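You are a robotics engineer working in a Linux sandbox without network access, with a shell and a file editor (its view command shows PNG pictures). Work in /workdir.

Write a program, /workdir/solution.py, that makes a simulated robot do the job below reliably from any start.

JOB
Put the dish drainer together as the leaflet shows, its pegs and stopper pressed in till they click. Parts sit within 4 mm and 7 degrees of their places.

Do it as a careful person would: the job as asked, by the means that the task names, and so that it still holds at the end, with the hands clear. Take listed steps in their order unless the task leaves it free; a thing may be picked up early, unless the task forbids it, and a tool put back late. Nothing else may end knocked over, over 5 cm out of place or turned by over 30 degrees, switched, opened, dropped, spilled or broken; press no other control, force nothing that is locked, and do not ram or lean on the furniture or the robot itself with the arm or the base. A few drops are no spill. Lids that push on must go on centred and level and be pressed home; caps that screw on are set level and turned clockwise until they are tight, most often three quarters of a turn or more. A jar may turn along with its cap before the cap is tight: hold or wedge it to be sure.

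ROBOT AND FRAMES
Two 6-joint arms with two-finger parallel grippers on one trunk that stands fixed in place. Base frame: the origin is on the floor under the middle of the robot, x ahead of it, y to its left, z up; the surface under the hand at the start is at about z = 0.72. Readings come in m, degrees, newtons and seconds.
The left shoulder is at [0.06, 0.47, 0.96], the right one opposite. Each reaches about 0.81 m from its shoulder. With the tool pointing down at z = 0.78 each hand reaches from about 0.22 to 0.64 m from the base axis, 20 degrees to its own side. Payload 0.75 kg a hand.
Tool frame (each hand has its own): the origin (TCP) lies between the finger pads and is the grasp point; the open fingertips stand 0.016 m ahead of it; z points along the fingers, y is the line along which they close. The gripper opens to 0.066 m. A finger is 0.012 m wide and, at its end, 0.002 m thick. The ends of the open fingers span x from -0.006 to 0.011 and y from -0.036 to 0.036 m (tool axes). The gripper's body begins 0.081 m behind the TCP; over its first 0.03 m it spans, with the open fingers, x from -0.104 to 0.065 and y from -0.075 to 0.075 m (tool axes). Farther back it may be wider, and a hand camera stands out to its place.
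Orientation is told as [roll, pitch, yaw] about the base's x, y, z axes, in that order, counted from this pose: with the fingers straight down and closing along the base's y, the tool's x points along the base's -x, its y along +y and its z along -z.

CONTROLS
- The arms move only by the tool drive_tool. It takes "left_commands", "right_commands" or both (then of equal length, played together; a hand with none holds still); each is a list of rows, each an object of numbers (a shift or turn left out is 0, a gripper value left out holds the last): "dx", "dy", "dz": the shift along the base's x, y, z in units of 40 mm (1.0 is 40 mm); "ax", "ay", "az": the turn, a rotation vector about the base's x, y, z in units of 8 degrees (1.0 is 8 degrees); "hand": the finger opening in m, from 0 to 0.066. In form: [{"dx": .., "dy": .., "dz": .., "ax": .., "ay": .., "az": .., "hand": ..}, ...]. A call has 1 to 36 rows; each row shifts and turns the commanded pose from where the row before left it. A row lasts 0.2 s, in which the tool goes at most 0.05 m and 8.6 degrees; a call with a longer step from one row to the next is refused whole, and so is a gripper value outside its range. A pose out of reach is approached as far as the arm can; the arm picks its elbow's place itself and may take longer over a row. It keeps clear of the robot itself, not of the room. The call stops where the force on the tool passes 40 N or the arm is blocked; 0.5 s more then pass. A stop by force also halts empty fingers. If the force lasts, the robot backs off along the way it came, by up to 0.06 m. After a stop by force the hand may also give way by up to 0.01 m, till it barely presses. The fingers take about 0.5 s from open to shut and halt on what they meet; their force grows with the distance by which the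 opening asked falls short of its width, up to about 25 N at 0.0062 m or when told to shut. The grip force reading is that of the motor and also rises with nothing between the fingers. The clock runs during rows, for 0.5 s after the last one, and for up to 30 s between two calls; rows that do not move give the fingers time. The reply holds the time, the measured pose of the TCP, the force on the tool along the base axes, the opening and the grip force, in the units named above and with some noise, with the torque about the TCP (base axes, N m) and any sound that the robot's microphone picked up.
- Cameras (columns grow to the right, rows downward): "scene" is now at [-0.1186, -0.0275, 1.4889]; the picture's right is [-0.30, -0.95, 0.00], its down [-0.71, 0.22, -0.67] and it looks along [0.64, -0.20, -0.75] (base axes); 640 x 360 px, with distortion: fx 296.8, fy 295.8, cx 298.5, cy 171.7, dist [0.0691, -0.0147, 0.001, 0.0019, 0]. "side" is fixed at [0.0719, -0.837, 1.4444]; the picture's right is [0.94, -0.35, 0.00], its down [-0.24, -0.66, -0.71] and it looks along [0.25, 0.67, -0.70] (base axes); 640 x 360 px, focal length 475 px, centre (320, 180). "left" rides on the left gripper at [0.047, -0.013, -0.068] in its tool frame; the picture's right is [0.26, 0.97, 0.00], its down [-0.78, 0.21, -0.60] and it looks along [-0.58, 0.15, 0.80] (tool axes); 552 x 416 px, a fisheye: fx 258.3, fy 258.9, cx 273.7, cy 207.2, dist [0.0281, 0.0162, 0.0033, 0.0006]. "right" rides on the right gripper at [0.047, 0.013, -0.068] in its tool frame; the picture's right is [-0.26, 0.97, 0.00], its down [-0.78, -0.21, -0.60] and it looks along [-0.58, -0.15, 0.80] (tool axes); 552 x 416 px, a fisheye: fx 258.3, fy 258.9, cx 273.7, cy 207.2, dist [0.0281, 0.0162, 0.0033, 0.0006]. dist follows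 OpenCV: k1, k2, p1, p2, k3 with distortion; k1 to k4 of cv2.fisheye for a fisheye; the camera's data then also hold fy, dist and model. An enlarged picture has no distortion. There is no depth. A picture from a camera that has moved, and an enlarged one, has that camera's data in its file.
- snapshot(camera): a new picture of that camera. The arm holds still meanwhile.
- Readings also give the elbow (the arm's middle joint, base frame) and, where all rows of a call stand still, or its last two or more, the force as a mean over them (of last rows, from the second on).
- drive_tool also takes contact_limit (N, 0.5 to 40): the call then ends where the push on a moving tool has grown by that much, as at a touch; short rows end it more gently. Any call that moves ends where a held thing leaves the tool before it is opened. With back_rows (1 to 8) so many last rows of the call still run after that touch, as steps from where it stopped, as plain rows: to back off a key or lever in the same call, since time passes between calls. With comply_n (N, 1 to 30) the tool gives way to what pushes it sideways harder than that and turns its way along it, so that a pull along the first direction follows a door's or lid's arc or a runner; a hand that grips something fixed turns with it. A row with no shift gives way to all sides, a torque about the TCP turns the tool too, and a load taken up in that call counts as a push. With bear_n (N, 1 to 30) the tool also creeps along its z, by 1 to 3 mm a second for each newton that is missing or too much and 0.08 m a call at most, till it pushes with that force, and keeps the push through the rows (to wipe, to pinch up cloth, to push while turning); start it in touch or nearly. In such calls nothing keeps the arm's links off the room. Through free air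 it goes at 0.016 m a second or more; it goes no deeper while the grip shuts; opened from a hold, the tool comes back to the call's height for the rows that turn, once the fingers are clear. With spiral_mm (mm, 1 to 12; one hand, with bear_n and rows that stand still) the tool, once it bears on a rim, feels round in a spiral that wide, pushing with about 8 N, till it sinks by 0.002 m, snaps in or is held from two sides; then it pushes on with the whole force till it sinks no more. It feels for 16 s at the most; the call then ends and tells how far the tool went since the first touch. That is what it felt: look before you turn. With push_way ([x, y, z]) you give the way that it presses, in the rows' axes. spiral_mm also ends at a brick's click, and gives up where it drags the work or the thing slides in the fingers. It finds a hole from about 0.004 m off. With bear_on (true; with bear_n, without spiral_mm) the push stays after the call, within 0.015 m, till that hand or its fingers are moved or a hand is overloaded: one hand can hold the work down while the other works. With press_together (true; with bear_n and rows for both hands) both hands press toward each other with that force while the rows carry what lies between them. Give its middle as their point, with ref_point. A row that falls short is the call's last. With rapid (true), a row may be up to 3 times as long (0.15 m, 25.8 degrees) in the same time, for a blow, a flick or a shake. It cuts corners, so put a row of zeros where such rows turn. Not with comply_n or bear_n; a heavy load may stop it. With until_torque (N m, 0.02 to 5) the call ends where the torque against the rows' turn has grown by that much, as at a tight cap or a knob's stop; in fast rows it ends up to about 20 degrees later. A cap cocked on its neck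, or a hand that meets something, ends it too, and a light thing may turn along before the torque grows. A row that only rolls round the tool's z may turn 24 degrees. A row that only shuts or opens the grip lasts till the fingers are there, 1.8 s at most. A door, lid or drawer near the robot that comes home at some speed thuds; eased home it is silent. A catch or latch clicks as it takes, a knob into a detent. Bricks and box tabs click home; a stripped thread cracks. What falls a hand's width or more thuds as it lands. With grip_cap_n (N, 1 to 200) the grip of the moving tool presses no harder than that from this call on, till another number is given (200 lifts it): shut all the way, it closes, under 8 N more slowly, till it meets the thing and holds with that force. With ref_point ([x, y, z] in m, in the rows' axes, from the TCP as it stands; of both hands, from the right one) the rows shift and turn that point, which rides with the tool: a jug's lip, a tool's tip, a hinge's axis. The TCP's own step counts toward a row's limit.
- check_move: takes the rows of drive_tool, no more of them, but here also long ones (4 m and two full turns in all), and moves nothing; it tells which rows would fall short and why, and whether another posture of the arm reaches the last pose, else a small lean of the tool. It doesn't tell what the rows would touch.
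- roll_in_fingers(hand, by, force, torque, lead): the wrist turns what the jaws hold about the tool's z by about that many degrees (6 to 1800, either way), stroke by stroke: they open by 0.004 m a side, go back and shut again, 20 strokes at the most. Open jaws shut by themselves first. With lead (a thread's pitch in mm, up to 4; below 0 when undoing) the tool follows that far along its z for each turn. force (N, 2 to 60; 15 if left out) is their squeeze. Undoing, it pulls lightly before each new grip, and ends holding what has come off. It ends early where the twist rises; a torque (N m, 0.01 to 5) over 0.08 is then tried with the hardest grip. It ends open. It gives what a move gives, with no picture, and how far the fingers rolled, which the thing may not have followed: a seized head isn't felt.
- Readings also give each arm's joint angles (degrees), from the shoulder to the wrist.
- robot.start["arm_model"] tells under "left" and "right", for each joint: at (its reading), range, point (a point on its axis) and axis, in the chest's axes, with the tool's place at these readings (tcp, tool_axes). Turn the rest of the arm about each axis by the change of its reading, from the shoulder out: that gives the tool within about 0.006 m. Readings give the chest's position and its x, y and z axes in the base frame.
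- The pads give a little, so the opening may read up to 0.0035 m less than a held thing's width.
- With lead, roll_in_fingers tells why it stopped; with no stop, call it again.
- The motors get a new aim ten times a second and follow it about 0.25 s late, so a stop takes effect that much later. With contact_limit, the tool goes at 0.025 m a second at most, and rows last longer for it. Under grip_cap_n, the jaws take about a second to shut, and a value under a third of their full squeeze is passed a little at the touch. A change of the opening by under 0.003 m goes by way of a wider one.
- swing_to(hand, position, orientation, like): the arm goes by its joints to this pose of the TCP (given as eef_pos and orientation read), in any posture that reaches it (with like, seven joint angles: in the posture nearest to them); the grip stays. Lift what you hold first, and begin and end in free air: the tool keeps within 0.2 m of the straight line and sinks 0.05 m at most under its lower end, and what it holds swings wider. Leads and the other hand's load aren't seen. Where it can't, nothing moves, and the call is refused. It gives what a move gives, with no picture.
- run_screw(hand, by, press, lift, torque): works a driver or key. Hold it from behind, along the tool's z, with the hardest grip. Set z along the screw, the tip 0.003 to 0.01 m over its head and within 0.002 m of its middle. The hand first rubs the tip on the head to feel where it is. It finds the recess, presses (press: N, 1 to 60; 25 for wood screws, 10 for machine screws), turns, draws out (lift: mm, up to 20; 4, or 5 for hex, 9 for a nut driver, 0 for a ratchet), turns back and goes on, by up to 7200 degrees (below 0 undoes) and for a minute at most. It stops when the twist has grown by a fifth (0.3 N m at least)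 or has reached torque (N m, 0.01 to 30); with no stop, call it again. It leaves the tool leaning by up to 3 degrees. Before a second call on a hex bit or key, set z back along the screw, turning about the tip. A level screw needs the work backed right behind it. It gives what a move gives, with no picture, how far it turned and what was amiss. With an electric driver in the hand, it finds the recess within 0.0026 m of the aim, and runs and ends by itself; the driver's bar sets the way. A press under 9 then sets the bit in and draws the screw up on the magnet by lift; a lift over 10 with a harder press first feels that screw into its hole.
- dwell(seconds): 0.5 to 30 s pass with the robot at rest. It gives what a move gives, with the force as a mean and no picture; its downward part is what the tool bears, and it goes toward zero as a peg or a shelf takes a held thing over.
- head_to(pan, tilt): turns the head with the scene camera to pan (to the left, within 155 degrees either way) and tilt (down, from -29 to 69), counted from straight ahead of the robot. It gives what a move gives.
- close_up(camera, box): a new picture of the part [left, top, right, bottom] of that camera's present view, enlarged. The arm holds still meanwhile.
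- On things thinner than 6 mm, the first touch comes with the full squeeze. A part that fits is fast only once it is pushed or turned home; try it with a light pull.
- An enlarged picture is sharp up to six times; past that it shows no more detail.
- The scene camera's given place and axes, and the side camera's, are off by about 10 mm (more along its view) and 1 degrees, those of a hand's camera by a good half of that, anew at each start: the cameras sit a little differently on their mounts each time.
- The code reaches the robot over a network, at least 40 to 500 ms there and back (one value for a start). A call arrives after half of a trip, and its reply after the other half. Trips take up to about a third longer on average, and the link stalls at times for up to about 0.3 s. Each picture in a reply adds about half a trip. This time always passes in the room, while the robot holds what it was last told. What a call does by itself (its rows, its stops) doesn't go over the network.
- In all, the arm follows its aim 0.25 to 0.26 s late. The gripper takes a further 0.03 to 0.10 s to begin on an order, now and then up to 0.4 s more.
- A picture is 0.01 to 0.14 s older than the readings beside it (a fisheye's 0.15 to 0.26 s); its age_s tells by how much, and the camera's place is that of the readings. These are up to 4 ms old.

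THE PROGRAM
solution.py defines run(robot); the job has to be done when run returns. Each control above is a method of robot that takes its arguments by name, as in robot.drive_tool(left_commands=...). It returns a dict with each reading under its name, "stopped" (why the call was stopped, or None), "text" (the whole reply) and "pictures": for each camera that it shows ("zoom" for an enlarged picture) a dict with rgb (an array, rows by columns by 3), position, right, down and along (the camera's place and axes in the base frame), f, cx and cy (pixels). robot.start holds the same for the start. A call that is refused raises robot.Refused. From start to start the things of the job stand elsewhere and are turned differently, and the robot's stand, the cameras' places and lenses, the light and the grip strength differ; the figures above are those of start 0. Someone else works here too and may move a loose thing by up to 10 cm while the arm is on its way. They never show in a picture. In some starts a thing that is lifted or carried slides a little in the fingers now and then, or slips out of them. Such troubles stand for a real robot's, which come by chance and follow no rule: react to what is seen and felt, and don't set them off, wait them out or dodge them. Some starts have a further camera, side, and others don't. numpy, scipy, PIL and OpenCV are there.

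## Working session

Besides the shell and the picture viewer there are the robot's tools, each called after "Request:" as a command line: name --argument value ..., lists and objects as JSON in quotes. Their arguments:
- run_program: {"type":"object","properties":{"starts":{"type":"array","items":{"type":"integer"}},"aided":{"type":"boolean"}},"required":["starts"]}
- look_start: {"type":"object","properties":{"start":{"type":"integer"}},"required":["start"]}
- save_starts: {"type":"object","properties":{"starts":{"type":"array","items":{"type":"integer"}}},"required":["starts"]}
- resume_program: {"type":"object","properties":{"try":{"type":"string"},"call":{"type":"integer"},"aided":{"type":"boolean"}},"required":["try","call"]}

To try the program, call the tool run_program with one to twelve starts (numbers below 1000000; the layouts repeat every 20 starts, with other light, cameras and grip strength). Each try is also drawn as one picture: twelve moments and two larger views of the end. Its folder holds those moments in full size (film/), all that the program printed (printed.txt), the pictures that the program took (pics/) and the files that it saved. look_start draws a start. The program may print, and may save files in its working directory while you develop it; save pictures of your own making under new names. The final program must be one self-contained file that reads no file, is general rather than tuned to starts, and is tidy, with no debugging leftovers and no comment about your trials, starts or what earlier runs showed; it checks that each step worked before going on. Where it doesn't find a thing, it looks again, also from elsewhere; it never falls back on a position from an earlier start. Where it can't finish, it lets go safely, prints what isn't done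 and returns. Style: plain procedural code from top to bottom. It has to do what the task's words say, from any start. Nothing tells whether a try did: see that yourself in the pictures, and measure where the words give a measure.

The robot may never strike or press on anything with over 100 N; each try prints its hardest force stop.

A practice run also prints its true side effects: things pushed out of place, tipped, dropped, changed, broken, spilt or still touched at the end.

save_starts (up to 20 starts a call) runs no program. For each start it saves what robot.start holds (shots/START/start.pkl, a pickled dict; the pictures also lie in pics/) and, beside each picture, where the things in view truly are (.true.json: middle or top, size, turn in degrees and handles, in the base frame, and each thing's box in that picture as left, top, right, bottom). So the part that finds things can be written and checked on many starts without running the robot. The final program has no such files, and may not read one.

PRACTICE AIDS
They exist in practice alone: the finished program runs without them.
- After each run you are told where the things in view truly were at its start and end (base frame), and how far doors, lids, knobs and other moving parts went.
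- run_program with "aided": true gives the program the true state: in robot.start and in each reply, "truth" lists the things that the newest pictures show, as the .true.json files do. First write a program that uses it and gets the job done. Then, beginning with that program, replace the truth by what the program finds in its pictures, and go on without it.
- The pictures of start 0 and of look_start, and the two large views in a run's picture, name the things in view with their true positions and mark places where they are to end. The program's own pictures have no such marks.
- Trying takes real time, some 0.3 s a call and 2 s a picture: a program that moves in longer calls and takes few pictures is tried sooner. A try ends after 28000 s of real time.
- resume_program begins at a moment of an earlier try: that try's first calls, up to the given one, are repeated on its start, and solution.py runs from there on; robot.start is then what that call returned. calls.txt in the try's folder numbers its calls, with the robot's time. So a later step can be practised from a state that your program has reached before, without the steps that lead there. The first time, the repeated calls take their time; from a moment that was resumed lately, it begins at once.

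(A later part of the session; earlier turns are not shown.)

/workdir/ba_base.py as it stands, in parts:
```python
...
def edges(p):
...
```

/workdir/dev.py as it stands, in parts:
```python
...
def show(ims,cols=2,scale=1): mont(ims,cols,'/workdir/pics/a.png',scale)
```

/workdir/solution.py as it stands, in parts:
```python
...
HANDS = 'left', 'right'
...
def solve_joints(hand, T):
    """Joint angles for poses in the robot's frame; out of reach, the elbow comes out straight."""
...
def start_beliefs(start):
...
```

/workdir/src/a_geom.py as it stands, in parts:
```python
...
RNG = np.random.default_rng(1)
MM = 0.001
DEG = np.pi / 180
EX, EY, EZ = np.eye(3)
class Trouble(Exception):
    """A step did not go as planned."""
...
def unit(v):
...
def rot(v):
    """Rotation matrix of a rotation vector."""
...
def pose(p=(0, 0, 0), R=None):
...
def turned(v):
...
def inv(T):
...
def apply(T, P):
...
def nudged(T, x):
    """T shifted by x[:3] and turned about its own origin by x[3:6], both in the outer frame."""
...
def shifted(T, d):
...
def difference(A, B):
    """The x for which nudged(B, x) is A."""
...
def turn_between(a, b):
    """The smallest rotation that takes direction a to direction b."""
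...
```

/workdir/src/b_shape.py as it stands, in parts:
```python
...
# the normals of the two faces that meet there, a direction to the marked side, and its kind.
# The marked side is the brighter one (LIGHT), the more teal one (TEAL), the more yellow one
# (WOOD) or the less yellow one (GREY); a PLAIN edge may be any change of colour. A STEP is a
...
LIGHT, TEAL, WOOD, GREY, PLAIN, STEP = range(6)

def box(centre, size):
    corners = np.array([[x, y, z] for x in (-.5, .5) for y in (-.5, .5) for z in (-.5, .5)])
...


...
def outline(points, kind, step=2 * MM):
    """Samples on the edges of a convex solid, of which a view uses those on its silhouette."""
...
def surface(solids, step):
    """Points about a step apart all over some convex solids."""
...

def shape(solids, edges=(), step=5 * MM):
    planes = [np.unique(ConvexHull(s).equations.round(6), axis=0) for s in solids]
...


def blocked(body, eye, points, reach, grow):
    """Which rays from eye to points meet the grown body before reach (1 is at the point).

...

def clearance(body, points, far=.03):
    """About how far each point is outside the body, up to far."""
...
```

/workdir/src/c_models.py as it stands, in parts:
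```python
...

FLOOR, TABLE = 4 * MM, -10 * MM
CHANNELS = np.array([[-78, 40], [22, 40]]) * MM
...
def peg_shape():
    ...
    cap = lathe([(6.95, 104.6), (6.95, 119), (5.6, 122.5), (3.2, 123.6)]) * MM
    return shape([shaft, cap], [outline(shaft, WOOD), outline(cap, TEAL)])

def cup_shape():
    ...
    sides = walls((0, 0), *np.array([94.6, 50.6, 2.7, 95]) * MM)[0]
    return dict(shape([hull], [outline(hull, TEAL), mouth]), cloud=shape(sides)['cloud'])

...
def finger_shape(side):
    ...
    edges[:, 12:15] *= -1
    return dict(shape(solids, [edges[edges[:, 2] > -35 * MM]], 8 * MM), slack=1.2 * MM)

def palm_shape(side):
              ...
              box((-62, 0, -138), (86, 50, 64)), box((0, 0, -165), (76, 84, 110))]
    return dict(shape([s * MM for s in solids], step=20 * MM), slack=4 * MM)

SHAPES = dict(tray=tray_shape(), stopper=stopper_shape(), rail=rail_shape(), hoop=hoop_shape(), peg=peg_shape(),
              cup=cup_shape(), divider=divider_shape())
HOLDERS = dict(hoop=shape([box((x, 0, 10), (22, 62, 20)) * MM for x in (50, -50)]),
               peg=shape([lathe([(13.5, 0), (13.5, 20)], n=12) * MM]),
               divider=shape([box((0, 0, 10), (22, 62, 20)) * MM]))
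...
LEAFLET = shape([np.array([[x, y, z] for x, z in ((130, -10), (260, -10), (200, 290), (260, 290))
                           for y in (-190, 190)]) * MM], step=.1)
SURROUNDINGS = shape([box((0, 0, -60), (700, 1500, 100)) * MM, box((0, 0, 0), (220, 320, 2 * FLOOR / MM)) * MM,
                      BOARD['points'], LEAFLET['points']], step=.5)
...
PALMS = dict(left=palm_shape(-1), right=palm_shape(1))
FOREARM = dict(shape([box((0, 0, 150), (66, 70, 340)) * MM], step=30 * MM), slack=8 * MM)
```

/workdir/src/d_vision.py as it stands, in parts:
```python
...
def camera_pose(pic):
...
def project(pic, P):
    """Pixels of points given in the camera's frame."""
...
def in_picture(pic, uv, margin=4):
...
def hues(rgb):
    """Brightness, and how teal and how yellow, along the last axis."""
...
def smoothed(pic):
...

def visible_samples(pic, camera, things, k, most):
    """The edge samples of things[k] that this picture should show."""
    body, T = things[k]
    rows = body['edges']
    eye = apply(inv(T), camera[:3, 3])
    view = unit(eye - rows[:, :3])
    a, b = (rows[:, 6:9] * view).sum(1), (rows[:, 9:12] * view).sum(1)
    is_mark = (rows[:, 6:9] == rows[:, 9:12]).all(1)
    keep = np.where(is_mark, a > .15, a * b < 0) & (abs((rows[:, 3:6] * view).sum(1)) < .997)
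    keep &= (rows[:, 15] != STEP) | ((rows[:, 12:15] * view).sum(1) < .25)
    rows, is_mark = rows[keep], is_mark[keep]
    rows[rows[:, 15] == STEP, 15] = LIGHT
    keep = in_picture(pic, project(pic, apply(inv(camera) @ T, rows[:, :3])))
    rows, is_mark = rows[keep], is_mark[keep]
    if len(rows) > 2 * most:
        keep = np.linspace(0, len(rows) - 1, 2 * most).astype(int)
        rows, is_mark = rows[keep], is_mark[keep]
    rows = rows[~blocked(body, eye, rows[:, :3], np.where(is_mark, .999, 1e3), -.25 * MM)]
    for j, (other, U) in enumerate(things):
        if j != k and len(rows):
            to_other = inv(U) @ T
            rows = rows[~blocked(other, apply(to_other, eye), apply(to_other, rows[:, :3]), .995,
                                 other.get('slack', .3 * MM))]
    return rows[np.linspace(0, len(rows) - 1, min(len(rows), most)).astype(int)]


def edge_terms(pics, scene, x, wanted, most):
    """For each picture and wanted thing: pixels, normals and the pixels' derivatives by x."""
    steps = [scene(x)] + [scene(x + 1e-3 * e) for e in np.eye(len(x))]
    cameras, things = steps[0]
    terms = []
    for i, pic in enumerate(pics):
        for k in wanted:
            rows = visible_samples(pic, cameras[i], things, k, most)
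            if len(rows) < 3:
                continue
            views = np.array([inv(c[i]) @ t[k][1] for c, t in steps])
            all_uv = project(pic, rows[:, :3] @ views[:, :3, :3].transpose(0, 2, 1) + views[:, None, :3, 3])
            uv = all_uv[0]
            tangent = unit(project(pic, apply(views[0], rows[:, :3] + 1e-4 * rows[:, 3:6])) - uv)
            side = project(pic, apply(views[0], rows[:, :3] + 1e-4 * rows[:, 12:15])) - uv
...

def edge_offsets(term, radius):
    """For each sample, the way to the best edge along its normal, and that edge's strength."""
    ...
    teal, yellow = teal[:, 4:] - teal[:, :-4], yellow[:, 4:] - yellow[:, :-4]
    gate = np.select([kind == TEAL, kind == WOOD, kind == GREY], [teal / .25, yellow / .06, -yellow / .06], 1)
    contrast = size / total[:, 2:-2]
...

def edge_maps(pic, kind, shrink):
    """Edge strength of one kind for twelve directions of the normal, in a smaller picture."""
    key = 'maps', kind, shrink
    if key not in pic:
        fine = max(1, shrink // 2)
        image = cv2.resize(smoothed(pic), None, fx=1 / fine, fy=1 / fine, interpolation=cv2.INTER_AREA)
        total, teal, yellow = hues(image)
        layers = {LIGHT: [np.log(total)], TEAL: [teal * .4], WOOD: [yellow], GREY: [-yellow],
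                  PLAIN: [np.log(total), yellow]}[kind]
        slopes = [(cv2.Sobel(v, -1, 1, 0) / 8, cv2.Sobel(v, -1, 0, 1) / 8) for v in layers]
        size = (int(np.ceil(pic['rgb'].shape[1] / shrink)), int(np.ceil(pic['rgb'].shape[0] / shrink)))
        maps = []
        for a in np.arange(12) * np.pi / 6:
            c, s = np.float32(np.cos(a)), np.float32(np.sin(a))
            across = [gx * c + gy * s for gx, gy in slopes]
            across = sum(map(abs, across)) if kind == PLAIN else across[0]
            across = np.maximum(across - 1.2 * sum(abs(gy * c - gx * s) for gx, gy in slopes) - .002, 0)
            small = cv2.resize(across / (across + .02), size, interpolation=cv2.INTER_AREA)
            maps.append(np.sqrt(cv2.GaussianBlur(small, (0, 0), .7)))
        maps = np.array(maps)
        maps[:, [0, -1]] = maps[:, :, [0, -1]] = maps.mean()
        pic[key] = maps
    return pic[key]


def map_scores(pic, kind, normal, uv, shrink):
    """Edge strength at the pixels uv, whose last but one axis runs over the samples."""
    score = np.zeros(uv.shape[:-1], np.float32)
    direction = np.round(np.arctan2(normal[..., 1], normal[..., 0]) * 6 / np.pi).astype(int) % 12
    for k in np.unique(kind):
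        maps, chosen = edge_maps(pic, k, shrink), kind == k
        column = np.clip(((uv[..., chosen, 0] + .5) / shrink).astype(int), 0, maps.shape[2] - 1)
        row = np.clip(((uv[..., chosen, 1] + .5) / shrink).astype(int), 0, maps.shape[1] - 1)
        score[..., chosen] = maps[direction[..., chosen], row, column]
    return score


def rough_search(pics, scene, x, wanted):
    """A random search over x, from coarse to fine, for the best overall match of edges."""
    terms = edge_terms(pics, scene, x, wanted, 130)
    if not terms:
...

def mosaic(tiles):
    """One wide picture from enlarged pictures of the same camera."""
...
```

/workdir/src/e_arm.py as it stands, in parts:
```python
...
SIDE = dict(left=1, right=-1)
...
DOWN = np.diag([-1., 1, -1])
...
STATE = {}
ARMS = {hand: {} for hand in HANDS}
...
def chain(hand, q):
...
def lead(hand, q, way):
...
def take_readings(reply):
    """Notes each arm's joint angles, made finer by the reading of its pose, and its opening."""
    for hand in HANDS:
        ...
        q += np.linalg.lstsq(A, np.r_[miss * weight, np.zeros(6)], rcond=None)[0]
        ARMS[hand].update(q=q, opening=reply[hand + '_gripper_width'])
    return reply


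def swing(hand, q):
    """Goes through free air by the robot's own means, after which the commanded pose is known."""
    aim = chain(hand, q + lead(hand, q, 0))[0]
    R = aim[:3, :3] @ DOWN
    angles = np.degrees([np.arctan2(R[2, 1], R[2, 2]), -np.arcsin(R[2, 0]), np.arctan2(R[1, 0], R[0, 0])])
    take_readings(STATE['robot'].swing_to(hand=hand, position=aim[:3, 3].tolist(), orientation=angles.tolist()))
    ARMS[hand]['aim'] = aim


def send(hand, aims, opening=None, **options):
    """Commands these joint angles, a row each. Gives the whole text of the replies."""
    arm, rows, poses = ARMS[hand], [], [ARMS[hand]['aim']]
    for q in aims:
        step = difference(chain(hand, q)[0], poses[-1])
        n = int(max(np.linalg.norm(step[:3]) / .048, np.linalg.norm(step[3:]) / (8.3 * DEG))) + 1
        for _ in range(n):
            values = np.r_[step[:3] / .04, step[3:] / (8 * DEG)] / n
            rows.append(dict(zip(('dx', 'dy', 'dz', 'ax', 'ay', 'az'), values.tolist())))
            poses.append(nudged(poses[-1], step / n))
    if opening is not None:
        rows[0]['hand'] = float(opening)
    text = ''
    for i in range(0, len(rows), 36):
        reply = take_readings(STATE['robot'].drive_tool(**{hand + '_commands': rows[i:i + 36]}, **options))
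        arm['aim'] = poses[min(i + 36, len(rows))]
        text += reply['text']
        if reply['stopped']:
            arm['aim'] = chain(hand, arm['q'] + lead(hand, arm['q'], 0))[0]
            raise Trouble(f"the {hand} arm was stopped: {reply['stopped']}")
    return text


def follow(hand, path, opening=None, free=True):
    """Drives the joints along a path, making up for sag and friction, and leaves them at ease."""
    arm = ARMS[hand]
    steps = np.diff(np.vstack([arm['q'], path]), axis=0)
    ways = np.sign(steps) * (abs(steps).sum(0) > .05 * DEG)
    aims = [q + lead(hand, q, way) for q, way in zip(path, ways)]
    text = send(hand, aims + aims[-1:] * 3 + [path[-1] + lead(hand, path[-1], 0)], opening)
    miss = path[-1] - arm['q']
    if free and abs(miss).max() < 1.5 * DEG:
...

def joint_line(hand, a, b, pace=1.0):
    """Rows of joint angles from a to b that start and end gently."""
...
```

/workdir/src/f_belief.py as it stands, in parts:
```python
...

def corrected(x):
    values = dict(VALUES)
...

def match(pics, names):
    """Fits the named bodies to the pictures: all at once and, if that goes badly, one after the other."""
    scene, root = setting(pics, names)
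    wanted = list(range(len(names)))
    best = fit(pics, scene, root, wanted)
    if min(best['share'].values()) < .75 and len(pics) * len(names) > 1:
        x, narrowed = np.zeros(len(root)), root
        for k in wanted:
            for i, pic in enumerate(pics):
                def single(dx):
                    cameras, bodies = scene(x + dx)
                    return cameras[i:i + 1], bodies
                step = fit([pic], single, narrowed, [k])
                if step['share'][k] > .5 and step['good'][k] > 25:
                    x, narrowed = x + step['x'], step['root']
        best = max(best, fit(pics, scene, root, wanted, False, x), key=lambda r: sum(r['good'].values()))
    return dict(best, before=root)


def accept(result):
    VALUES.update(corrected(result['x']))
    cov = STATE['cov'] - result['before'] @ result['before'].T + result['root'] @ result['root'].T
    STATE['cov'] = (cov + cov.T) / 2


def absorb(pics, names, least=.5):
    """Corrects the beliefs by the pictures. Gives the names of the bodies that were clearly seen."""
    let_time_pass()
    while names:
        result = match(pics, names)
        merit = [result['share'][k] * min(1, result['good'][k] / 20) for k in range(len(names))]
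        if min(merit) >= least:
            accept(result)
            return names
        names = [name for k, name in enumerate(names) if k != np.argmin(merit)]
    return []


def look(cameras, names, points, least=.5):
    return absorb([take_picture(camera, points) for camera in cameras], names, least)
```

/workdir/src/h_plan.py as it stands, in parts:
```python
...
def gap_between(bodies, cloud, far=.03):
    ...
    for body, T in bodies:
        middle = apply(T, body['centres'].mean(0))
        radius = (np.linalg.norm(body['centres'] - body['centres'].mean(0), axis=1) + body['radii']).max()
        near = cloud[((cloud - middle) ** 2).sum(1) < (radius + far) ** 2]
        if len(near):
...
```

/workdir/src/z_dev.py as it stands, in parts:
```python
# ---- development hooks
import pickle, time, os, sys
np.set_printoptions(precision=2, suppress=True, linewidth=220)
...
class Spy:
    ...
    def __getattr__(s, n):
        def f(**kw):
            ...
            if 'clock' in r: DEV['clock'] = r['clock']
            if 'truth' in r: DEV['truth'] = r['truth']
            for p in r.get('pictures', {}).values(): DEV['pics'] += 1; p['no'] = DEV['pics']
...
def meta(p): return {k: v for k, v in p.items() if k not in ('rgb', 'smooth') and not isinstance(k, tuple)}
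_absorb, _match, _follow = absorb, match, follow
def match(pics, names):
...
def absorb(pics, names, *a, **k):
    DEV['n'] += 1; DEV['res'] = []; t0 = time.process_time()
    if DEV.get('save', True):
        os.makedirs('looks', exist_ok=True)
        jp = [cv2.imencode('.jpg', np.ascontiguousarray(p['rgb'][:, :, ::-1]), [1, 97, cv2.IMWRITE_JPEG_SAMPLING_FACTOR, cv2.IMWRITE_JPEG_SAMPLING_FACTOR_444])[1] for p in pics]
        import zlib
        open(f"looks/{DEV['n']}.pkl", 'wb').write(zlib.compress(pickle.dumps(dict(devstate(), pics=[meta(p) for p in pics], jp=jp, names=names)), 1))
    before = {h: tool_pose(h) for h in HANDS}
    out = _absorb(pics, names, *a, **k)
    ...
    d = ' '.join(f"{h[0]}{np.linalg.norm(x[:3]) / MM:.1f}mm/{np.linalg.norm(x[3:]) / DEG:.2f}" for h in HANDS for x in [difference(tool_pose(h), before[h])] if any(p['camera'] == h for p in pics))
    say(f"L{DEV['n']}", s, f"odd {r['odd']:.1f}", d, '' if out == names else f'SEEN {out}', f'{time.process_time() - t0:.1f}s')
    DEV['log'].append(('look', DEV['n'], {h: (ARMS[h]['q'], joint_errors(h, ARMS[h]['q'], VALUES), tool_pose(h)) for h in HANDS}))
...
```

```bash
cd /workdir; cp -r src src_old; python - <<'E'
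import re
def sub(f,a,b,n=1):
    s=open(f).read(); assert s.count(a)>=1,(f,a); open(f,'w').write(s.replace(a,b) if n==0 else s.replace(a,b,n))
def cut(f,start,end,new):
    s=open(f).read(); i=s.index(start); j=s.index(end,i) if end else len(s); open(f,'w').write(s[:i]+new+s[j:])
f='src/b_shape.py'
cut(f,"# The marked side is","def box(","""# The marked side is the brighter one (LIGHT), the more teal one (TEAL) or the more yellow one
# (WOOD); a PLAIN edge may be any change of colour. A STEP is a LIGHT edge that shows only where
# the wall below it is in view.

LIGHT, TEAL, WOOD, PLAIN, STEP = range(5)


""")
cut(f,"def shape(","def blocked(",'''def shape(solids, edges=(), step=5 * MM, blur=.1 * MM, slack=.3 * MM):
    """Its edges may be off by blur, and it may hide what is within slack of it."""
    points = np.vstack(solids)
    middle = (points.min(0) + points.max(0)) / 2
    centres = np.array([(s.min(0) + s.max(0)) / 2 for s in solids])
    return dict(points=points, middle=middle, radius=np.linalg.norm(points - middle, axis=1).max(),
                planes=[np.unique(ConvexHull(s).equations.round(6), axis=0) for s in solids], centres=centres,
                radii=np.array([np.linalg.norm(s - c, axis=1).max() for s, c in zip(solids, centres)]),
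                cloud=surface(solids, step), edges=np.vstack([np.zeros((0, 16)), *edges]), blur=blur, slack=slack)


''')
f='src/c_models.py'
sub(f,"FLOOR, TABLE = 4 * MM","FLOOR, TABLE = 5 * MM")
sub(f,"dict(shape([hull], [outline(hull, TEAL), mouth]), cloud=","dict(shape([hull], [outline(hull, TEAL), mouth], blur=.25 * MM), cloud=")
sub(f,"shape([shaft, cap], [outline(shaft, WOOD), outline(cap, TEAL)])","shape([shaft, cap], [outline(shaft, WOOD), outline(cap, TEAL)], blur=.15 * MM)")
sub(f,"dict(shape(solids, [edges[edges[:, 2] > -35 * MM]], 8 * MM), slack=1.2 * MM)","shape(solids, [edges[edges[:, 2] > -35 * MM]], 8 * MM, slack=1.2 * MM)")
sub(f,"dict(shape([s * MM for s in solids], step=20 * MM), slack=4 * MM)","shape([s * MM for s in solids], step=20 * MM, slack=4 * MM)")
sub(f,"dict(shape([box((0, 0, 150), (66, 70, 340)) * MM], step=30 * MM), slack=8 * MM)","shape([box((0, 0, 150), (66, 70, 340)) * MM], step=30 * MM, slack=8 * MM)")
f='src/d_vision.py'
cut(f,"def visible_samples(","def edge_offsets(",'''def visible_samples(pic, camera, things, k, most):
    """The edge samples of things[k] that this picture should show."""
    body, T = things[k]
    rows = body['edges']
    eye = apply(inv(T), camera[:3, 3])
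    view = unit(eye - rows[:, :3])
    a, b = (rows[:, 6:9] * view).sum(1), (rows[:, 9:12] * view).sum(1)
    keep = np.where(is_mark(rows), a > .15, a * b < 0) & (abs((rows[:, 3:6] * view).sum(1)) < .997)
    rows = rows[keep & ((rows[:, 15] != STEP) | ((rows[:, 12:15] * view).sum(1) < .25))]
    rows[rows[:, 15] == STEP, 15] = LIGHT
    rows = thinned(rows[in_picture(pic, project(pic, apply(inv(camera) @ T, rows[:, :3])))], 2 * most)
    rows = rows[~blocked(body, eye, rows[:, :3], np.where(is_mark(rows), .999, 1e3), -.25 * MM)]
    sight = apply(T, body['middle']) - camera[:3, 3]
    for j, (other, U) in enumerate(things):
        offset = apply(U, other['middle']) - camera[:3, 3]
        nearest = sight * np.clip(offset @ sight / (sight @ sight), 0, 1)
        if j != k and len(rows) and np.linalg.norm(offset - nearest) < other['radius'] + body['radius']:
            to_other = inv(U) @ T
            rows = rows[~blocked(other, apply(to_other, eye), apply(to_other, rows[:, :3]), .995, other['slack'])]
    return thinned(rows, most)


def view_motions(scene, n, wanted):
    """For each camera and wanted thing: the derivatives of the thing's pose in the camera's frame."""
    def views(x):
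        cameras, things = scene(x)
        return {(i, k): inv(camera) @ things[k][1] for i, camera in enumerate(cameras) for k in wanted}

    now, moved = views(np.zeros(n)), [views(1e-3 * e) for e in np.eye(n)]
    return {key: np.array([(m[key] - now[key])[:3] for m in moved]) / 1e-3 for key in now}


def edge_terms(pics, cameras, things, motions, most):
    """For each picture and wanted thing: pixels, normals and the pixels' derivatives."""
    terms = []
    for (i, k), motion in motions.items():
        pic, view = pics[i], inv(cameras[i]) @ things[k][1]
        rows = visible_samples(pic, cameras[i], things, k, most)
        if len(rows) < 3:
            continue
        points = apply(view, rows[:, :3])
        uv = project(pic, points)
        moved = project(pic, points + 1e-3 * (rows[:, :3] @ motion[:, :, :3].transpose(0, 2, 1) + motion[:, None, :, 3]))
        tangent, side = (project(pic, apply(view, rows[:, :3] + 1e-4 * rows[:, c:c + 3])) - uv for c in (3, 12))
        normal = unit(tangent)[:, ::-1] * [1, -1]
        normal *= np.where((normal * side).sum(1) < 0, -1, 1)[:, None]
        terms.append(dict(pic=pic, view=i, thing=k, uv=uv, normal=normal, kind=rows[:, 15].astype(int),
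                          noise=np.hypot(.35, things[k][0]['blur'] * pic['f'] / np.linalg.norm(points, axis=1)),
                          J=(moved - uv) / 1e-3, slope=((moved - uv) * normal).sum(2).T / 1e-3))
    return terms


''')
sub(f,"def visible_samples(",'''def thinned(rows, most):
    return rows[np.linspace(0, len(rows) - 1, min(len(rows), most)).astype(int)]


def is_mark(rows):
    return (rows[:, 6:9] == rows[:, 9:12]).all(1)


def visible_samples(''')
sub(f,"np.select([kind == TEAL, kind == WOOD, kind == GREY], [teal / .25, yellow / .06, -yellow / .06], 1)","np.select([kind == TEAL, kind == WOOD], [teal / .25, yellow / .06], 1)")
cut(f,"def edge_maps(","def mosaic(",'''def edge_maps(pic, kind, shrink):
    """Edge strength of one kind for twelve directions of the normal, in a smaller picture."""
    key = 'maps', kind, shrink
    if key not in pic:
        fine = max(1, shrink // 2)
        total, teal, yellow = hues(cv2.resize(smoothed(pic), None, fx=1 / fine, fy=1 / fine, interpolation=cv2.INTER_AREA))
        height, width = (np.array(total.shape) + 1) // 2
        cell = np.add.outer(np.arange(total.shape[0]) // 2 * width, np.arange(total.shape[1]) // 2)
        maps = np.zeros((12, height, width), np.float32)
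        for layer in {LIGHT: [np.log(total)], TEAL: [teal * .4], WOOD: [yellow], PLAIN: [np.log(total), yellow]}[kind]:
            size, heading = cv2.cartToPolar(cv2.Sobel(layer, -1, 1, 0) / 8, cv2.Sobel(layer, -1, 0, 1) / 8)
            edge = size > .003
            index = (heading[edge] * 6 / np.pi + .5).astype(int) % 12 * (height * width) + cell[edge]
            strength = (size[edge] - .003) / (size[edge] + .02) / 4
            np.maximum(maps, np.bincount(index, strength, maps.size).reshape(maps.shape), out=maps)
        if kind == PLAIN:
            maps = maps + np.roll(maps, 6, 0)
        maps = np.array([cv2.GaussianBlur(maps[k] + .4 * (maps[k - 1] + maps[k - 11]), (0, 0), .7) for k in range(12)])
        maps = np.sqrt(maps)
        maps[:, [0, -1]] = maps[:, :, [0, -1]] = maps.mean()
        pic[key] = maps.astype(np.float16)
    return pic[key]


def map_scores(term, steps, shrink):
    """The summed edge strength at a term's samples after each of these steps of the unknowns."""
    direction = np.round(np.arctan2(term['normal'][:, 1], term['normal'][:, 0]) * 6 / np.pi).astype(int) % 12
    score = 0
    for kind in np.unique(term['kind']):
        maps, chosen = edge_maps(term['pic'], kind, shrink), term['kind'] == kind
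        column, row = (np.clip((term['uv'][chosen, c] + .5 + steps @ term['J'][:, chosen, c]) / shrink,
                               0, maps.shape[2 - c] - 1).astype(int) for c in (0, 1))
        score = score + maps[direction[chosen], row, column].sum(1, dtype=np.float32)
    return score


def rough_search(terms, x):
    """A random search round x, from coarse to fine, for the best overall match of edges."""
    slope = np.concatenate([t['slope'] for t in terms])
    strengths, axes = np.linalg.eigh(slope.T @ slope / len(slope))
    pixels = np.sqrt(np.maximum(strengths, 1e-9))
    shrink = int(2 ** np.clip(np.round(np.log2(pixels.max() / 3)), 1, 4))
    crowd = RNG.normal(size=(1500, len(x))) * 1.1 * (pixels > .4 * shrink) @ axes.T
    crowd[0] = 0
    while True:
        for narrow in (1.0, .6, .4):
            score = sum(map_scores(t, crowd, shrink) for t in terms) / len(slope)
            best = crowd[np.argsort(.002 * ((x + crowd) ** 2).sum(1) - score)[:30]]
            step = np.minimum(narrow * shrink * .7 / pixels, .5 * narrow)
            crowd = np.r_[best, np.repeat(best, 10, 0) + RNG.normal(size=(300, len(x))) * step @ axes.T]
        if shrink <= 2:
            return x + best[0]
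        shrink //= 2


def fit(pics, scene, root, wanted, rough=True, start=None):
    """Fits the unknowns of scene(x) -> (camera poses, things) to the pictures.

    root is the square root of their covariance beforehand. Gives x, its new root, and for each
    wanted thing how many of its samples lie on an edge and how many were looked at."""
    z = np.zeros(root.shape[1]) if start is None else np.linalg.lstsq(root, start, rcond=None)[0]
    motions = view_motions(lambda step: scene(root @ (z + step)), len(z), wanted)
    terms = edge_terms(pics, *scene(root @ z), motions, 130) if rough else []
    if terms:
        z = rough_search(terms, z)
    information = np.eye(len(z))
    for radius in (6, 4, 2.5, 2):
        terms = edge_terms(pics, *scene(root @ z), motions, 350)
        if not terms:
            break
        for t in terms:
            t['offset'], t['strength'] = edge_offsets(t, radius * t['noise'] / .45)
        A, offset, strength, noise = (np.concatenate([t[k] for t in terms]) for k in ('slope', 'offset', 'strength', 'noise'))
        step = np.zeros(len(z))
        for width in (2.0, 1.4, 1.0, .7):
            miss = (offset - A @ step) / noise
            weight = .15 * strength ** 2 / noise ** 2 / (1 + (miss / (width * radius)) ** 2) ** 2
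            information = A.T @ (A * weight[:, None]) + np.eye(len(z))
            step = np.linalg.solve(information, A.T @ (weight * offset) - z)
        z = z + step
        for t in terms:
            t['miss'] = t['offset'] - t['slope'] @ step
            t['good'] = (abs(t['miss']) < 2.2 * t['noise']) & (t['strength'] > .25)
    good, seen = (np.array([sum(count(t['good']) for t in terms if t['thing'] == k) for k in wanted])
                  for count in (np.count_nonzero, len))
    return dict(x=root @ z, root=root @ np.linalg.cholesky(np.linalg.inv(information)), odd=np.linalg.norm(z),
                good=good, seen=seen, share=good / np.maximum(seen, 1), terms=terms)


''')
f='src/e_arm.py'
sub(f,'''opening=reply[hand + '_gripper_width'])
''','''opening=reply[hand + '_gripper_width'])
    STATE['snapped'] = STATE.get('snapped') or 'snap' in str(reply.get('heard'))
''')
sub(f,'''    """Notes each arm's joint angles, made finer by the reading of its pose, and its opening."""''','''    """Notes each arm's joint angles, made finer by the reading of its pose, its opening, and any click."""''')
cut(f,"def swing(","def joint_line(",'''def swing(hand, q):
    """Goes through free air by the robot's own means, after which the commanded pose is known."""
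    aim = chain(hand, q + lead(hand, q, 0))[0]
    R = aim[:3, :3] @ DOWN
    angles = np.degrees([np.arctan2(R[2, 1], R[2, 2]), -np.arcsin(R[2, 0]), np.arctan2(R[1, 0], R[0, 0])])
    like = np.degrees(np.insert(q * np.where([1, 0, 0, 1, 0, 1], -SIDE[hand], 1), 2, 0))
    take_readings(STATE['robot'].swing_to(hand=hand, position=aim[:3, 3].tolist(), orientation=angles.tolist(),
                                          like=like.tolist()))
    ARMS[hand].update(aim=aim, aim_known=True)


def send(hand, aims, opening=None):
    """Commands these joint angles, a row each. The fingers narrow at the start, or widen at the end."""
    arm, rows, poses = ARMS[hand], [], [ARMS[hand]['aim']]
    for q in aims:
        step = difference(chain(hand, q)[0], poses[-1])
        n = int(max(np.linalg.norm(step[:3]) / .048, np.linalg.norm(step[3:]) / (8.3 * DEG))) + 1
        for _ in range(n):
            values = np.r_[step[:3] / .04, step[3:] / (8 * DEG)] / n
            rows.append(dict(zip(('dx', 'dy', 'dz', 'ax', 'ay', 'az'), values.tolist())))
            poses.append(nudged(poses[-1], step / n))
    if opening is not None:
        rows[0 if opening < arm['opening'] else max(0, len(rows) - 5)]['hand'] = float(opening)
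    for i in range(0, len(rows), 36):
        reply = take_readings(STATE['robot'].drive_tool(**{hand + '_commands': rows[i:i + 36]}))
        arm['aim'] = poses[min(i + 36, len(rows))]
        if reply['stopped']:
            arm.update(aim=chain(hand, arm['q'] + lead(hand, arm['q'], 0))[0], aim_known=False)
            raise Trouble(f"the {hand} arm was stopped: {reply['stopped']}")


def follow(hand, path, opening=None, free=True):
    """Drives the joints along a path, making up for sag and friction, and leaves them at ease."""
    arm = ARMS[hand]
    steps = np.diff(np.vstack([arm['q'], path]), axis=0)
    ways = np.sign(steps) * (abs(steps).sum(0) > .05 * DEG)
    aims = [q + lead(hand, q, way) for q, way in zip(path, ways)]
    send(hand, aims + aims[-1:] * 3 + [path[-1] + lead(hand, path[-1], 0)], opening)
    miss = path[-1] - arm['q']
    if free and arm['aim_known'] and abs(miss).max() < 1.5 * DEG:
        arm['learnt'] += .35 * np.clip(miss, -.4 * DEG, .4 * DEG) * [ways[-1] > 0, ways[-1] < 0]


''')
f='src/f_belief.py'
sub(f,'''def corrected(x):''','''def doubt_tray(shift, turn):
    """The tray may have slid: seen from it, the robot and all loose parts have then moved as one."""
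    root = np.zeros((len(STATE['cov']), 6))
    for name in ['robot'] + [n for n, part in PARTS.items() if part['known'] and not part['seat'] and not holder_of(n)]:
        root[SLOTS[name]] = pose_spread((shift, shift, 0), (0, 0, turn), -VALUES[name][:3, 3])
    STATE['cov'] += root @ root.T


def corrected(x):''')
cut(f,"def match(",None,'''def match(pics, names):
    """Fits the named bodies to the pictures: close by, by a search, and one after the other, till it goes well."""
    scene, root = setting(pics, names)
    wanted = list(range(len(names)))

    def one_by_one():
        x, narrowed = np.zeros(len(root)), root
        for k in wanted:
            for i, pic in enumerate(pics):
                def single(dx):
                    cameras, bodies = scene(x + dx)
                    return cameras[i:i + 1], bodies
                step = fit([pic], single, narrowed, [k])
                if step['share'][0] > .5 and step['good'][0] > 25:
                    x, narrowed = x + step['x'], step['root']
        return x

    def goes_well(result):
        return all(t['good'].mean() > (.45 if names[t['thing']] == 'tray' else .62) or len(t['good']) < 40
                   for t in result['terms']) and result['odd'] < 4 and result['share'].min() > .55

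    best = fit(pics, scene, root, wanted, False)
    if not goes_well(best) or best['share'].max() < .8:
        best = max(best, fit(pics, scene, root, wanted), key=lambda r: r['good'].sum())
    if not goes_well(best) and len(pics) * len(names) > 1:
        best = max(best, fit(pics, scene, root, wanted, False, one_by_one()), key=lambda r: r['good'].sum())
    return dict(best, before=root)


def accept(result):
    VALUES.update(corrected(result['x']))
    cov = STATE['cov'] - result['before'] @ result['before'].T + result['root'] @ result['root'].T
    STATE['cov'] = (cov + cov.T) / 2


def absorb(pics, names):
    """Corrects the beliefs by the pictures, unless a body in plain view isn't where it should be.

    Gives for each name whether the body was 'seen', 'hidden' or 'amiss'."""
    let_time_pass()
    verdict = dict.fromkeys(names, 'hidden')
    while names:
        result = match(pics, names)
        merit = result['share'] * np.minimum(1, result['good'] / 20)
        worst = merit.argmin()
        if merit[worst] >= .5:
            accept(result)
            return {**verdict, **dict.fromkeys(names, 'seen')}
        if result['seen'][worst] > (120 if names[worst] == 'tray' else 45):
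            return {**verdict, names[worst]: 'amiss'}
        names = [name for name in names if name != names[worst]]
    return verdict
''')
f='src/h_plan.py'
sub(f,'''        middle = apply(T, body['centres'].mean(0))
        radius = (np.linalg.norm(body['centres'] - body['centres'].mean(0), axis=1) + body['radii']).max()
        near = cloud[((cloud - middle) ** 2).sum(1) < (radius + far) ** 2]''','''        near = cloud[((cloud - apply(T, body['middle'])) ** 2).sum(1) < (body['radius'] + far) ** 2]''')
E
cat > src/g_find.py <<'E'


# ---------------------------------------------------------------- finding the parts

KIT = dict(cup=1, rail=2, divider=1, peg=3, hoop=6, stopper=1)
ROUND = 'stopper', 'peg'

# The tilts (about its x and y, in degrees) at which each kind of part can rest; the first is upright.
RESTS = dict(cup=[(0, 0), (90, 0), (0, 90), (180, 0)], rail=[(0, 0), (0, 90)], divider=[(0, 0), (0, 90)],
             peg=[(0, 0), (90, 0)], hoop=[(0, 0), (90, 0)], stopper=[(0, 0), (47, 0), (113, 0)])


def kind_of(name):
    return PARTS[name]['kind']


def corners(name, margin=0.0):
    """The corners of a box round a part."""
    body = SHAPES[kind_of(name)]
    return apply(place(name), box(body['middle'], np.ptp(body['points'], axis=0) + 2 * margin))


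def part_spread(kind, T, shift, turn, point=None):
    """Doubt about a part's pose T, which turns about a point of the part; a round part's spin doesn't matter."""
    turns = np.broadcast_to(turn, 3) * [1, 1, kind not in ROUND]
    return np.kron(np.eye(2), T[:3, :3]) @ pose_spread(shift, turns, SHAPES[kind]['middle'] if point is None else point)


def doubt_part(name, shift, turn):
    hand = holder_of(name)
    doubt(name, part_spread(kind_of(name), VALUES[name], shift, turn, ARMS[hand]['grip']['point'] if hand else None))


def resting_poses(kind, tilt, step):
    """A part at rest over the origin, turned by steps that move its ends about so far."""
    body, R = SHAPES[kind], rot(np.multiply([*tilt, 0], DEG))
    points, middle = body['points'] @ R.T, R @ body['middle']
    span = 2 * np.pi if any(tilt) else 0 if kind in ROUND else np.pi
    n = int(span * np.linalg.norm((points - middle)[:, :2], axis=1).max() / step) + 1
    return [turned(EZ * span * k / n) @ pose(-np.r_[middle[:2], points[:, 2].min()], R) for k in range(n)]


def with_holder(kind, T):
    """A part's body, and the holder without which it could not stand up."""
    return [(SHAPES[kind], T)] + ([(HOLDERS[kind], T)] if kind in HOLDERS and T[2, 2] > .95 else [])


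def likely_poses(pic, kind, poses, spots, shrink):
    """The best shifts of these poses in a square round each spot, by their match of edges, best first."""
    camera, found = world()[0][pic['camera']], []
    steps = np.linspace(-.07, .07, 160 // shrink + 1)
    steps = np.stack(np.meshgrid(steps, steps), -1).reshape(-1, 2)
    motions = view_motions(lambda x: ([camera], [(None, pose([*x, 0]))]), 2, [0])
    for spot in spots:
        for T in poses:
            terms = edge_terms([pic], [camera], with_holder(kind, shifted(T, spot)), motions, 50)
            if terms and len(terms[0]['uv']) >= 25:
                score = map_scores(terms[0], steps, shrink) / len(terms[0]['uv'])
                for _ in range(4):
                    k = score.argmax()
                    found.append((score[k], shifted(T, spot + [*steps[k], 0])))
                    score[np.linalg.norm(steps - steps[k], axis=1) < 15 * MM] = 0
    return [T for _, T in sorted(found, key=lambda row: -row[0])]


def lowered(kind, T, eye):
    """The pose moved along the line of sight till the part rests on the table, the board or the tray."""
    ray = apply(T, SHAPES[kind]['middle']) - eye
    for height in np.arange(FLOOR, TABLE - MM, -MM):
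        U = shifted(T, ray * height / ray[2])
        if clearance(SURROUNDINGS, apply(U, SHAPES[kind]['cloud'])).min() < .5 * MM:
            break
    return U


def overlaps(kind, T, bodies):
    cloud = apply(T, SHAPES[kind]['cloud'])
    return any((clearance(body, apply(inv(U), cloud)) < 0).mean() > .15 for body, U in bodies)


def tried_pose(pic, kind, T):
    """How well a part fits the picture near this pose, and its fitted pose."""
    cameras, bodies = world()
    others = [*bodies.values(), (LEAFLET, np.eye(4))]
    if overlaps(kind, T, others):
        return 0, T
    upright = len(with_holder(kind, T)) > 1
    result = fit([pic], lambda x: ([cameras[pic['camera']]], with_holder(kind, nudged(T, x)) + others),
                 part_spread(kind, T, 3, (1.5, 1.5, 4) if upright else 5), [0])
    return result['share'][0] * min(1, result['good'][0] / 50), nudged(T, result['x'])


def missing(kind):
    return [name for name, part in PARTS.items() if part['kind'] == kind and not part['known']]


def note_part(pic, name, T):
    kind = kind_of(name)
    upright = len(with_holder(kind, T)) > 1
    believe(name, T, part_spread(kind, T, 2 if upright else 4, 1.5 if upright else 4))
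    PARTS[name].update(known=True, seat=None)
    if upright and not overlaps(kind, T, FIXTURES) and np.abs(T[:2, 3] / [.11, .16]).max() > 1:
        FIXTURES.append(with_holder(kind, pose(T[:3, 3], turn_between(T[:3, 2], EZ) @ T[:3, :3]))[1])
    absorb([pic], [name])


def find_parts(pic, spots):
    """Looks round these spots for the parts whose place isn't known, the upright ones first."""
    eye = world()[0][pic['camera']][:3, 3]
    for kind in KIT:
        shrink = 8 if kind in ('cup', 'rail') else 4
        ranked = []
        for tilt in RESTS[kind]:
            if sum(merit > .8 for merit, _ in ranked) >= len(missing(kind)):
                break
            tried = []
            for T in likely_poses(pic, kind, resting_poses(kind, tilt, 1.5 * shrink * MM), spots, shrink):
                middle = apply(T, SHAPES[kind]['middle'])
                if all(np.linalg.norm(middle - other) > 12 * MM for other in tried):
                    tried.append(middle)
                    merit, U = tried_pose(pic, kind, lowered(kind, T, eye))
                    if merit > .55 and not any(better >= merit and overlaps(kind, U, [(SHAPES[kind], V)]) for better, V in ranked):
                        ranked = [(m, V) for m, V in ranked if not overlaps(kind, U, [(SHAPES[kind], V)])] + [(merit, U)]
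                if len(tried) >= 8 + 4 * len(missing(kind)):
                    break
        for merit, T in sorted(ranked, key=lambda row: -row[0]):
            if missing(kind) and tried_pose(pic, kind, T)[0] > .62:
                note_part(pic, missing(kind)[0], T)


def table_spots():
    """The middles of squares that cover what the arms can reach of the table."""
    spots = apply(VALUES['robot'], [[x, y, 0] for x in np.arange(.2, .8, .14) for y in np.arange(-.56, .6, .14)])
    return spots * [1, 1, 0]


def survey_picture():
    """A sharp picture of the whole table, put together from enlarged ones of the head camera."""
    view = STATE['robot'].start['pictures']['scene']
    places = [(int(view['cx']) - 262 + 125 * i, int(view['cy']) - 118 + 78 * j) for j in range(3) for i in range(4)]
    tiles = [STATE['robot'].close_up(camera='scene', box=[left, top, left + 149, top + 84]) for left, top in places]
    return dict(mosaic([tile['pictures']['zoom'] for tile in tiles]), camera='scene')


def find_tray(pic):
    """Makes the tray's frame the world's."""
    STATE['head'] = camera_pose(pic)
    VALUES['robot'] = pose([0, 0, -.72 + TABLE])
    spots = [spot for spot in table_spots() if .3 < spot[0] < .7 and abs(spot[1]) < .2]
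    poses = likely_poses(pic, 'tray', [turned(EZ * a * DEG) for a in range(-28, 29, 4)], spots, 8)
    camera = world()[0]['scene']
    results = [(fit([pic], lambda x: ([camera], [(SHAPES['tray'], nudged(T, x))]), pose_spread(8, 2), [0]), T)
               for T in poses[:8]]
    result, T = max(results, key=lambda row: row[0]['share'][0])
    T = nudged(T, result['x'])
    T = pose(T[:3, 3], turn_between(T[:3, 2], EZ) @ T[:3, :3])
    believe('robot', inv(T) @ VALUES['robot'], pose_spread((10, 10, 2), (.15, .15, 1.5)))
    return absorb([pic], ['tray'])['tray'] == 'seen'
E
sed -i "/^ROUND = /d" src/h_plan.py
```

```text
(no output)
```

```bash
cd /workdir; python - <<'E'
s=open('src/z_dev.py').read()
s=s.replace("'' if out == names else f'SEEN {out}'","' '.join(f'{k}:{v.upper()}' for k, v in out.items() if v != 'seen')")
s=s.replace("""    if DEV.get('save', True):
        os.makedirs('looks', exist_ok=True)
        jp = [cv2.imencode('.jpg', np.ascontiguousarray(p['rgb'][:, :, ::-1]), [1, 97, cv2.IMWRITE_JPEG_SAMPLING_FACTOR, cv2.IMWRITE_JPEG_SAMPLING_FACTOR_444])[1] for p in pics]
        import zlib
        open(f"looks/{DEV['n']}.pkl", 'wb').write(zlib.compress(pickle.dumps(dict(devstate(), pics=[meta(p) for p in pics], jp=jp, names=names)), 1))
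""","""    if pics[0]['rgb'].shape[1] < 900: keep_look(DEV['n'], pics, names)
""")
s=s.replace("_absorb, _match, _follow =","""def keep_look(n, pics, names):
    if DEV.get('save', True):
        os.makedirs('looks', exist_ok=True)
        jp = [cv2.imencode('.jpg', np.ascontiguousarray(p['rgb'][:, :, ::-1]), [1, 96, cv2.IMWRITE_JPEG_SAMPLING_FACTOR, cv2.IMWRITE_JPEG_SAMPLING_FACTOR_444])[1] for p in pics]
        open(f"looks/{n}.pkl", 'wb').write(zlib.compress(pickle.dumps(dict(devstate(), pics=[meta(p) for p in pics], jp=jp, names=names, truth=DEV.get('truth'))), 1))
_survey_picture = survey_picture
def survey_picture():
    p = _survey_picture(); DEV['s'] = DEV.get('s', 0) + 1; keep_look(f"s{DEV['s']}", [p], []); say('survey', DEV['s']); return p
_absorb, _match, _follow =""")
s=s.replace("import pickle, time, os, sys","import pickle, time, os, sys, zlib")
s=s.replace("if 'truth' in r: DEV['truth'] = r['truth']","if 'truth' in r: DEV['truth'] = list({(t['name'], tuple(np.round(t['centre'], 2))): t for t in (DEV.get('truth', []) if n == 'close_up' else []) + r['truth']}.values())\n            if r.get('heard') or r.get('stopped'): say(n, 'HEARD', r.get('heard'), 'STOPPED', r.get('stopped'))")
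open('src/z_dev.py','w').write(s)
E
cat > exp4.py <<'E'


def run(robot):
    STATE['robot'] = robot
    start_beliefs(robot.start)
    for hand in HANDS:
        swing(hand, solve_joints(hand, pose([.33, .6 * SIDE[hand], 1.05], DOWN)))
    robot.head_to(pan=-3, tilt=52)
    survey_picture()
E
cat src/[a-g]_*.py exp4.py src/z_dev.py > solution.py; python -c "import solution"
```

```text
(no output)
```

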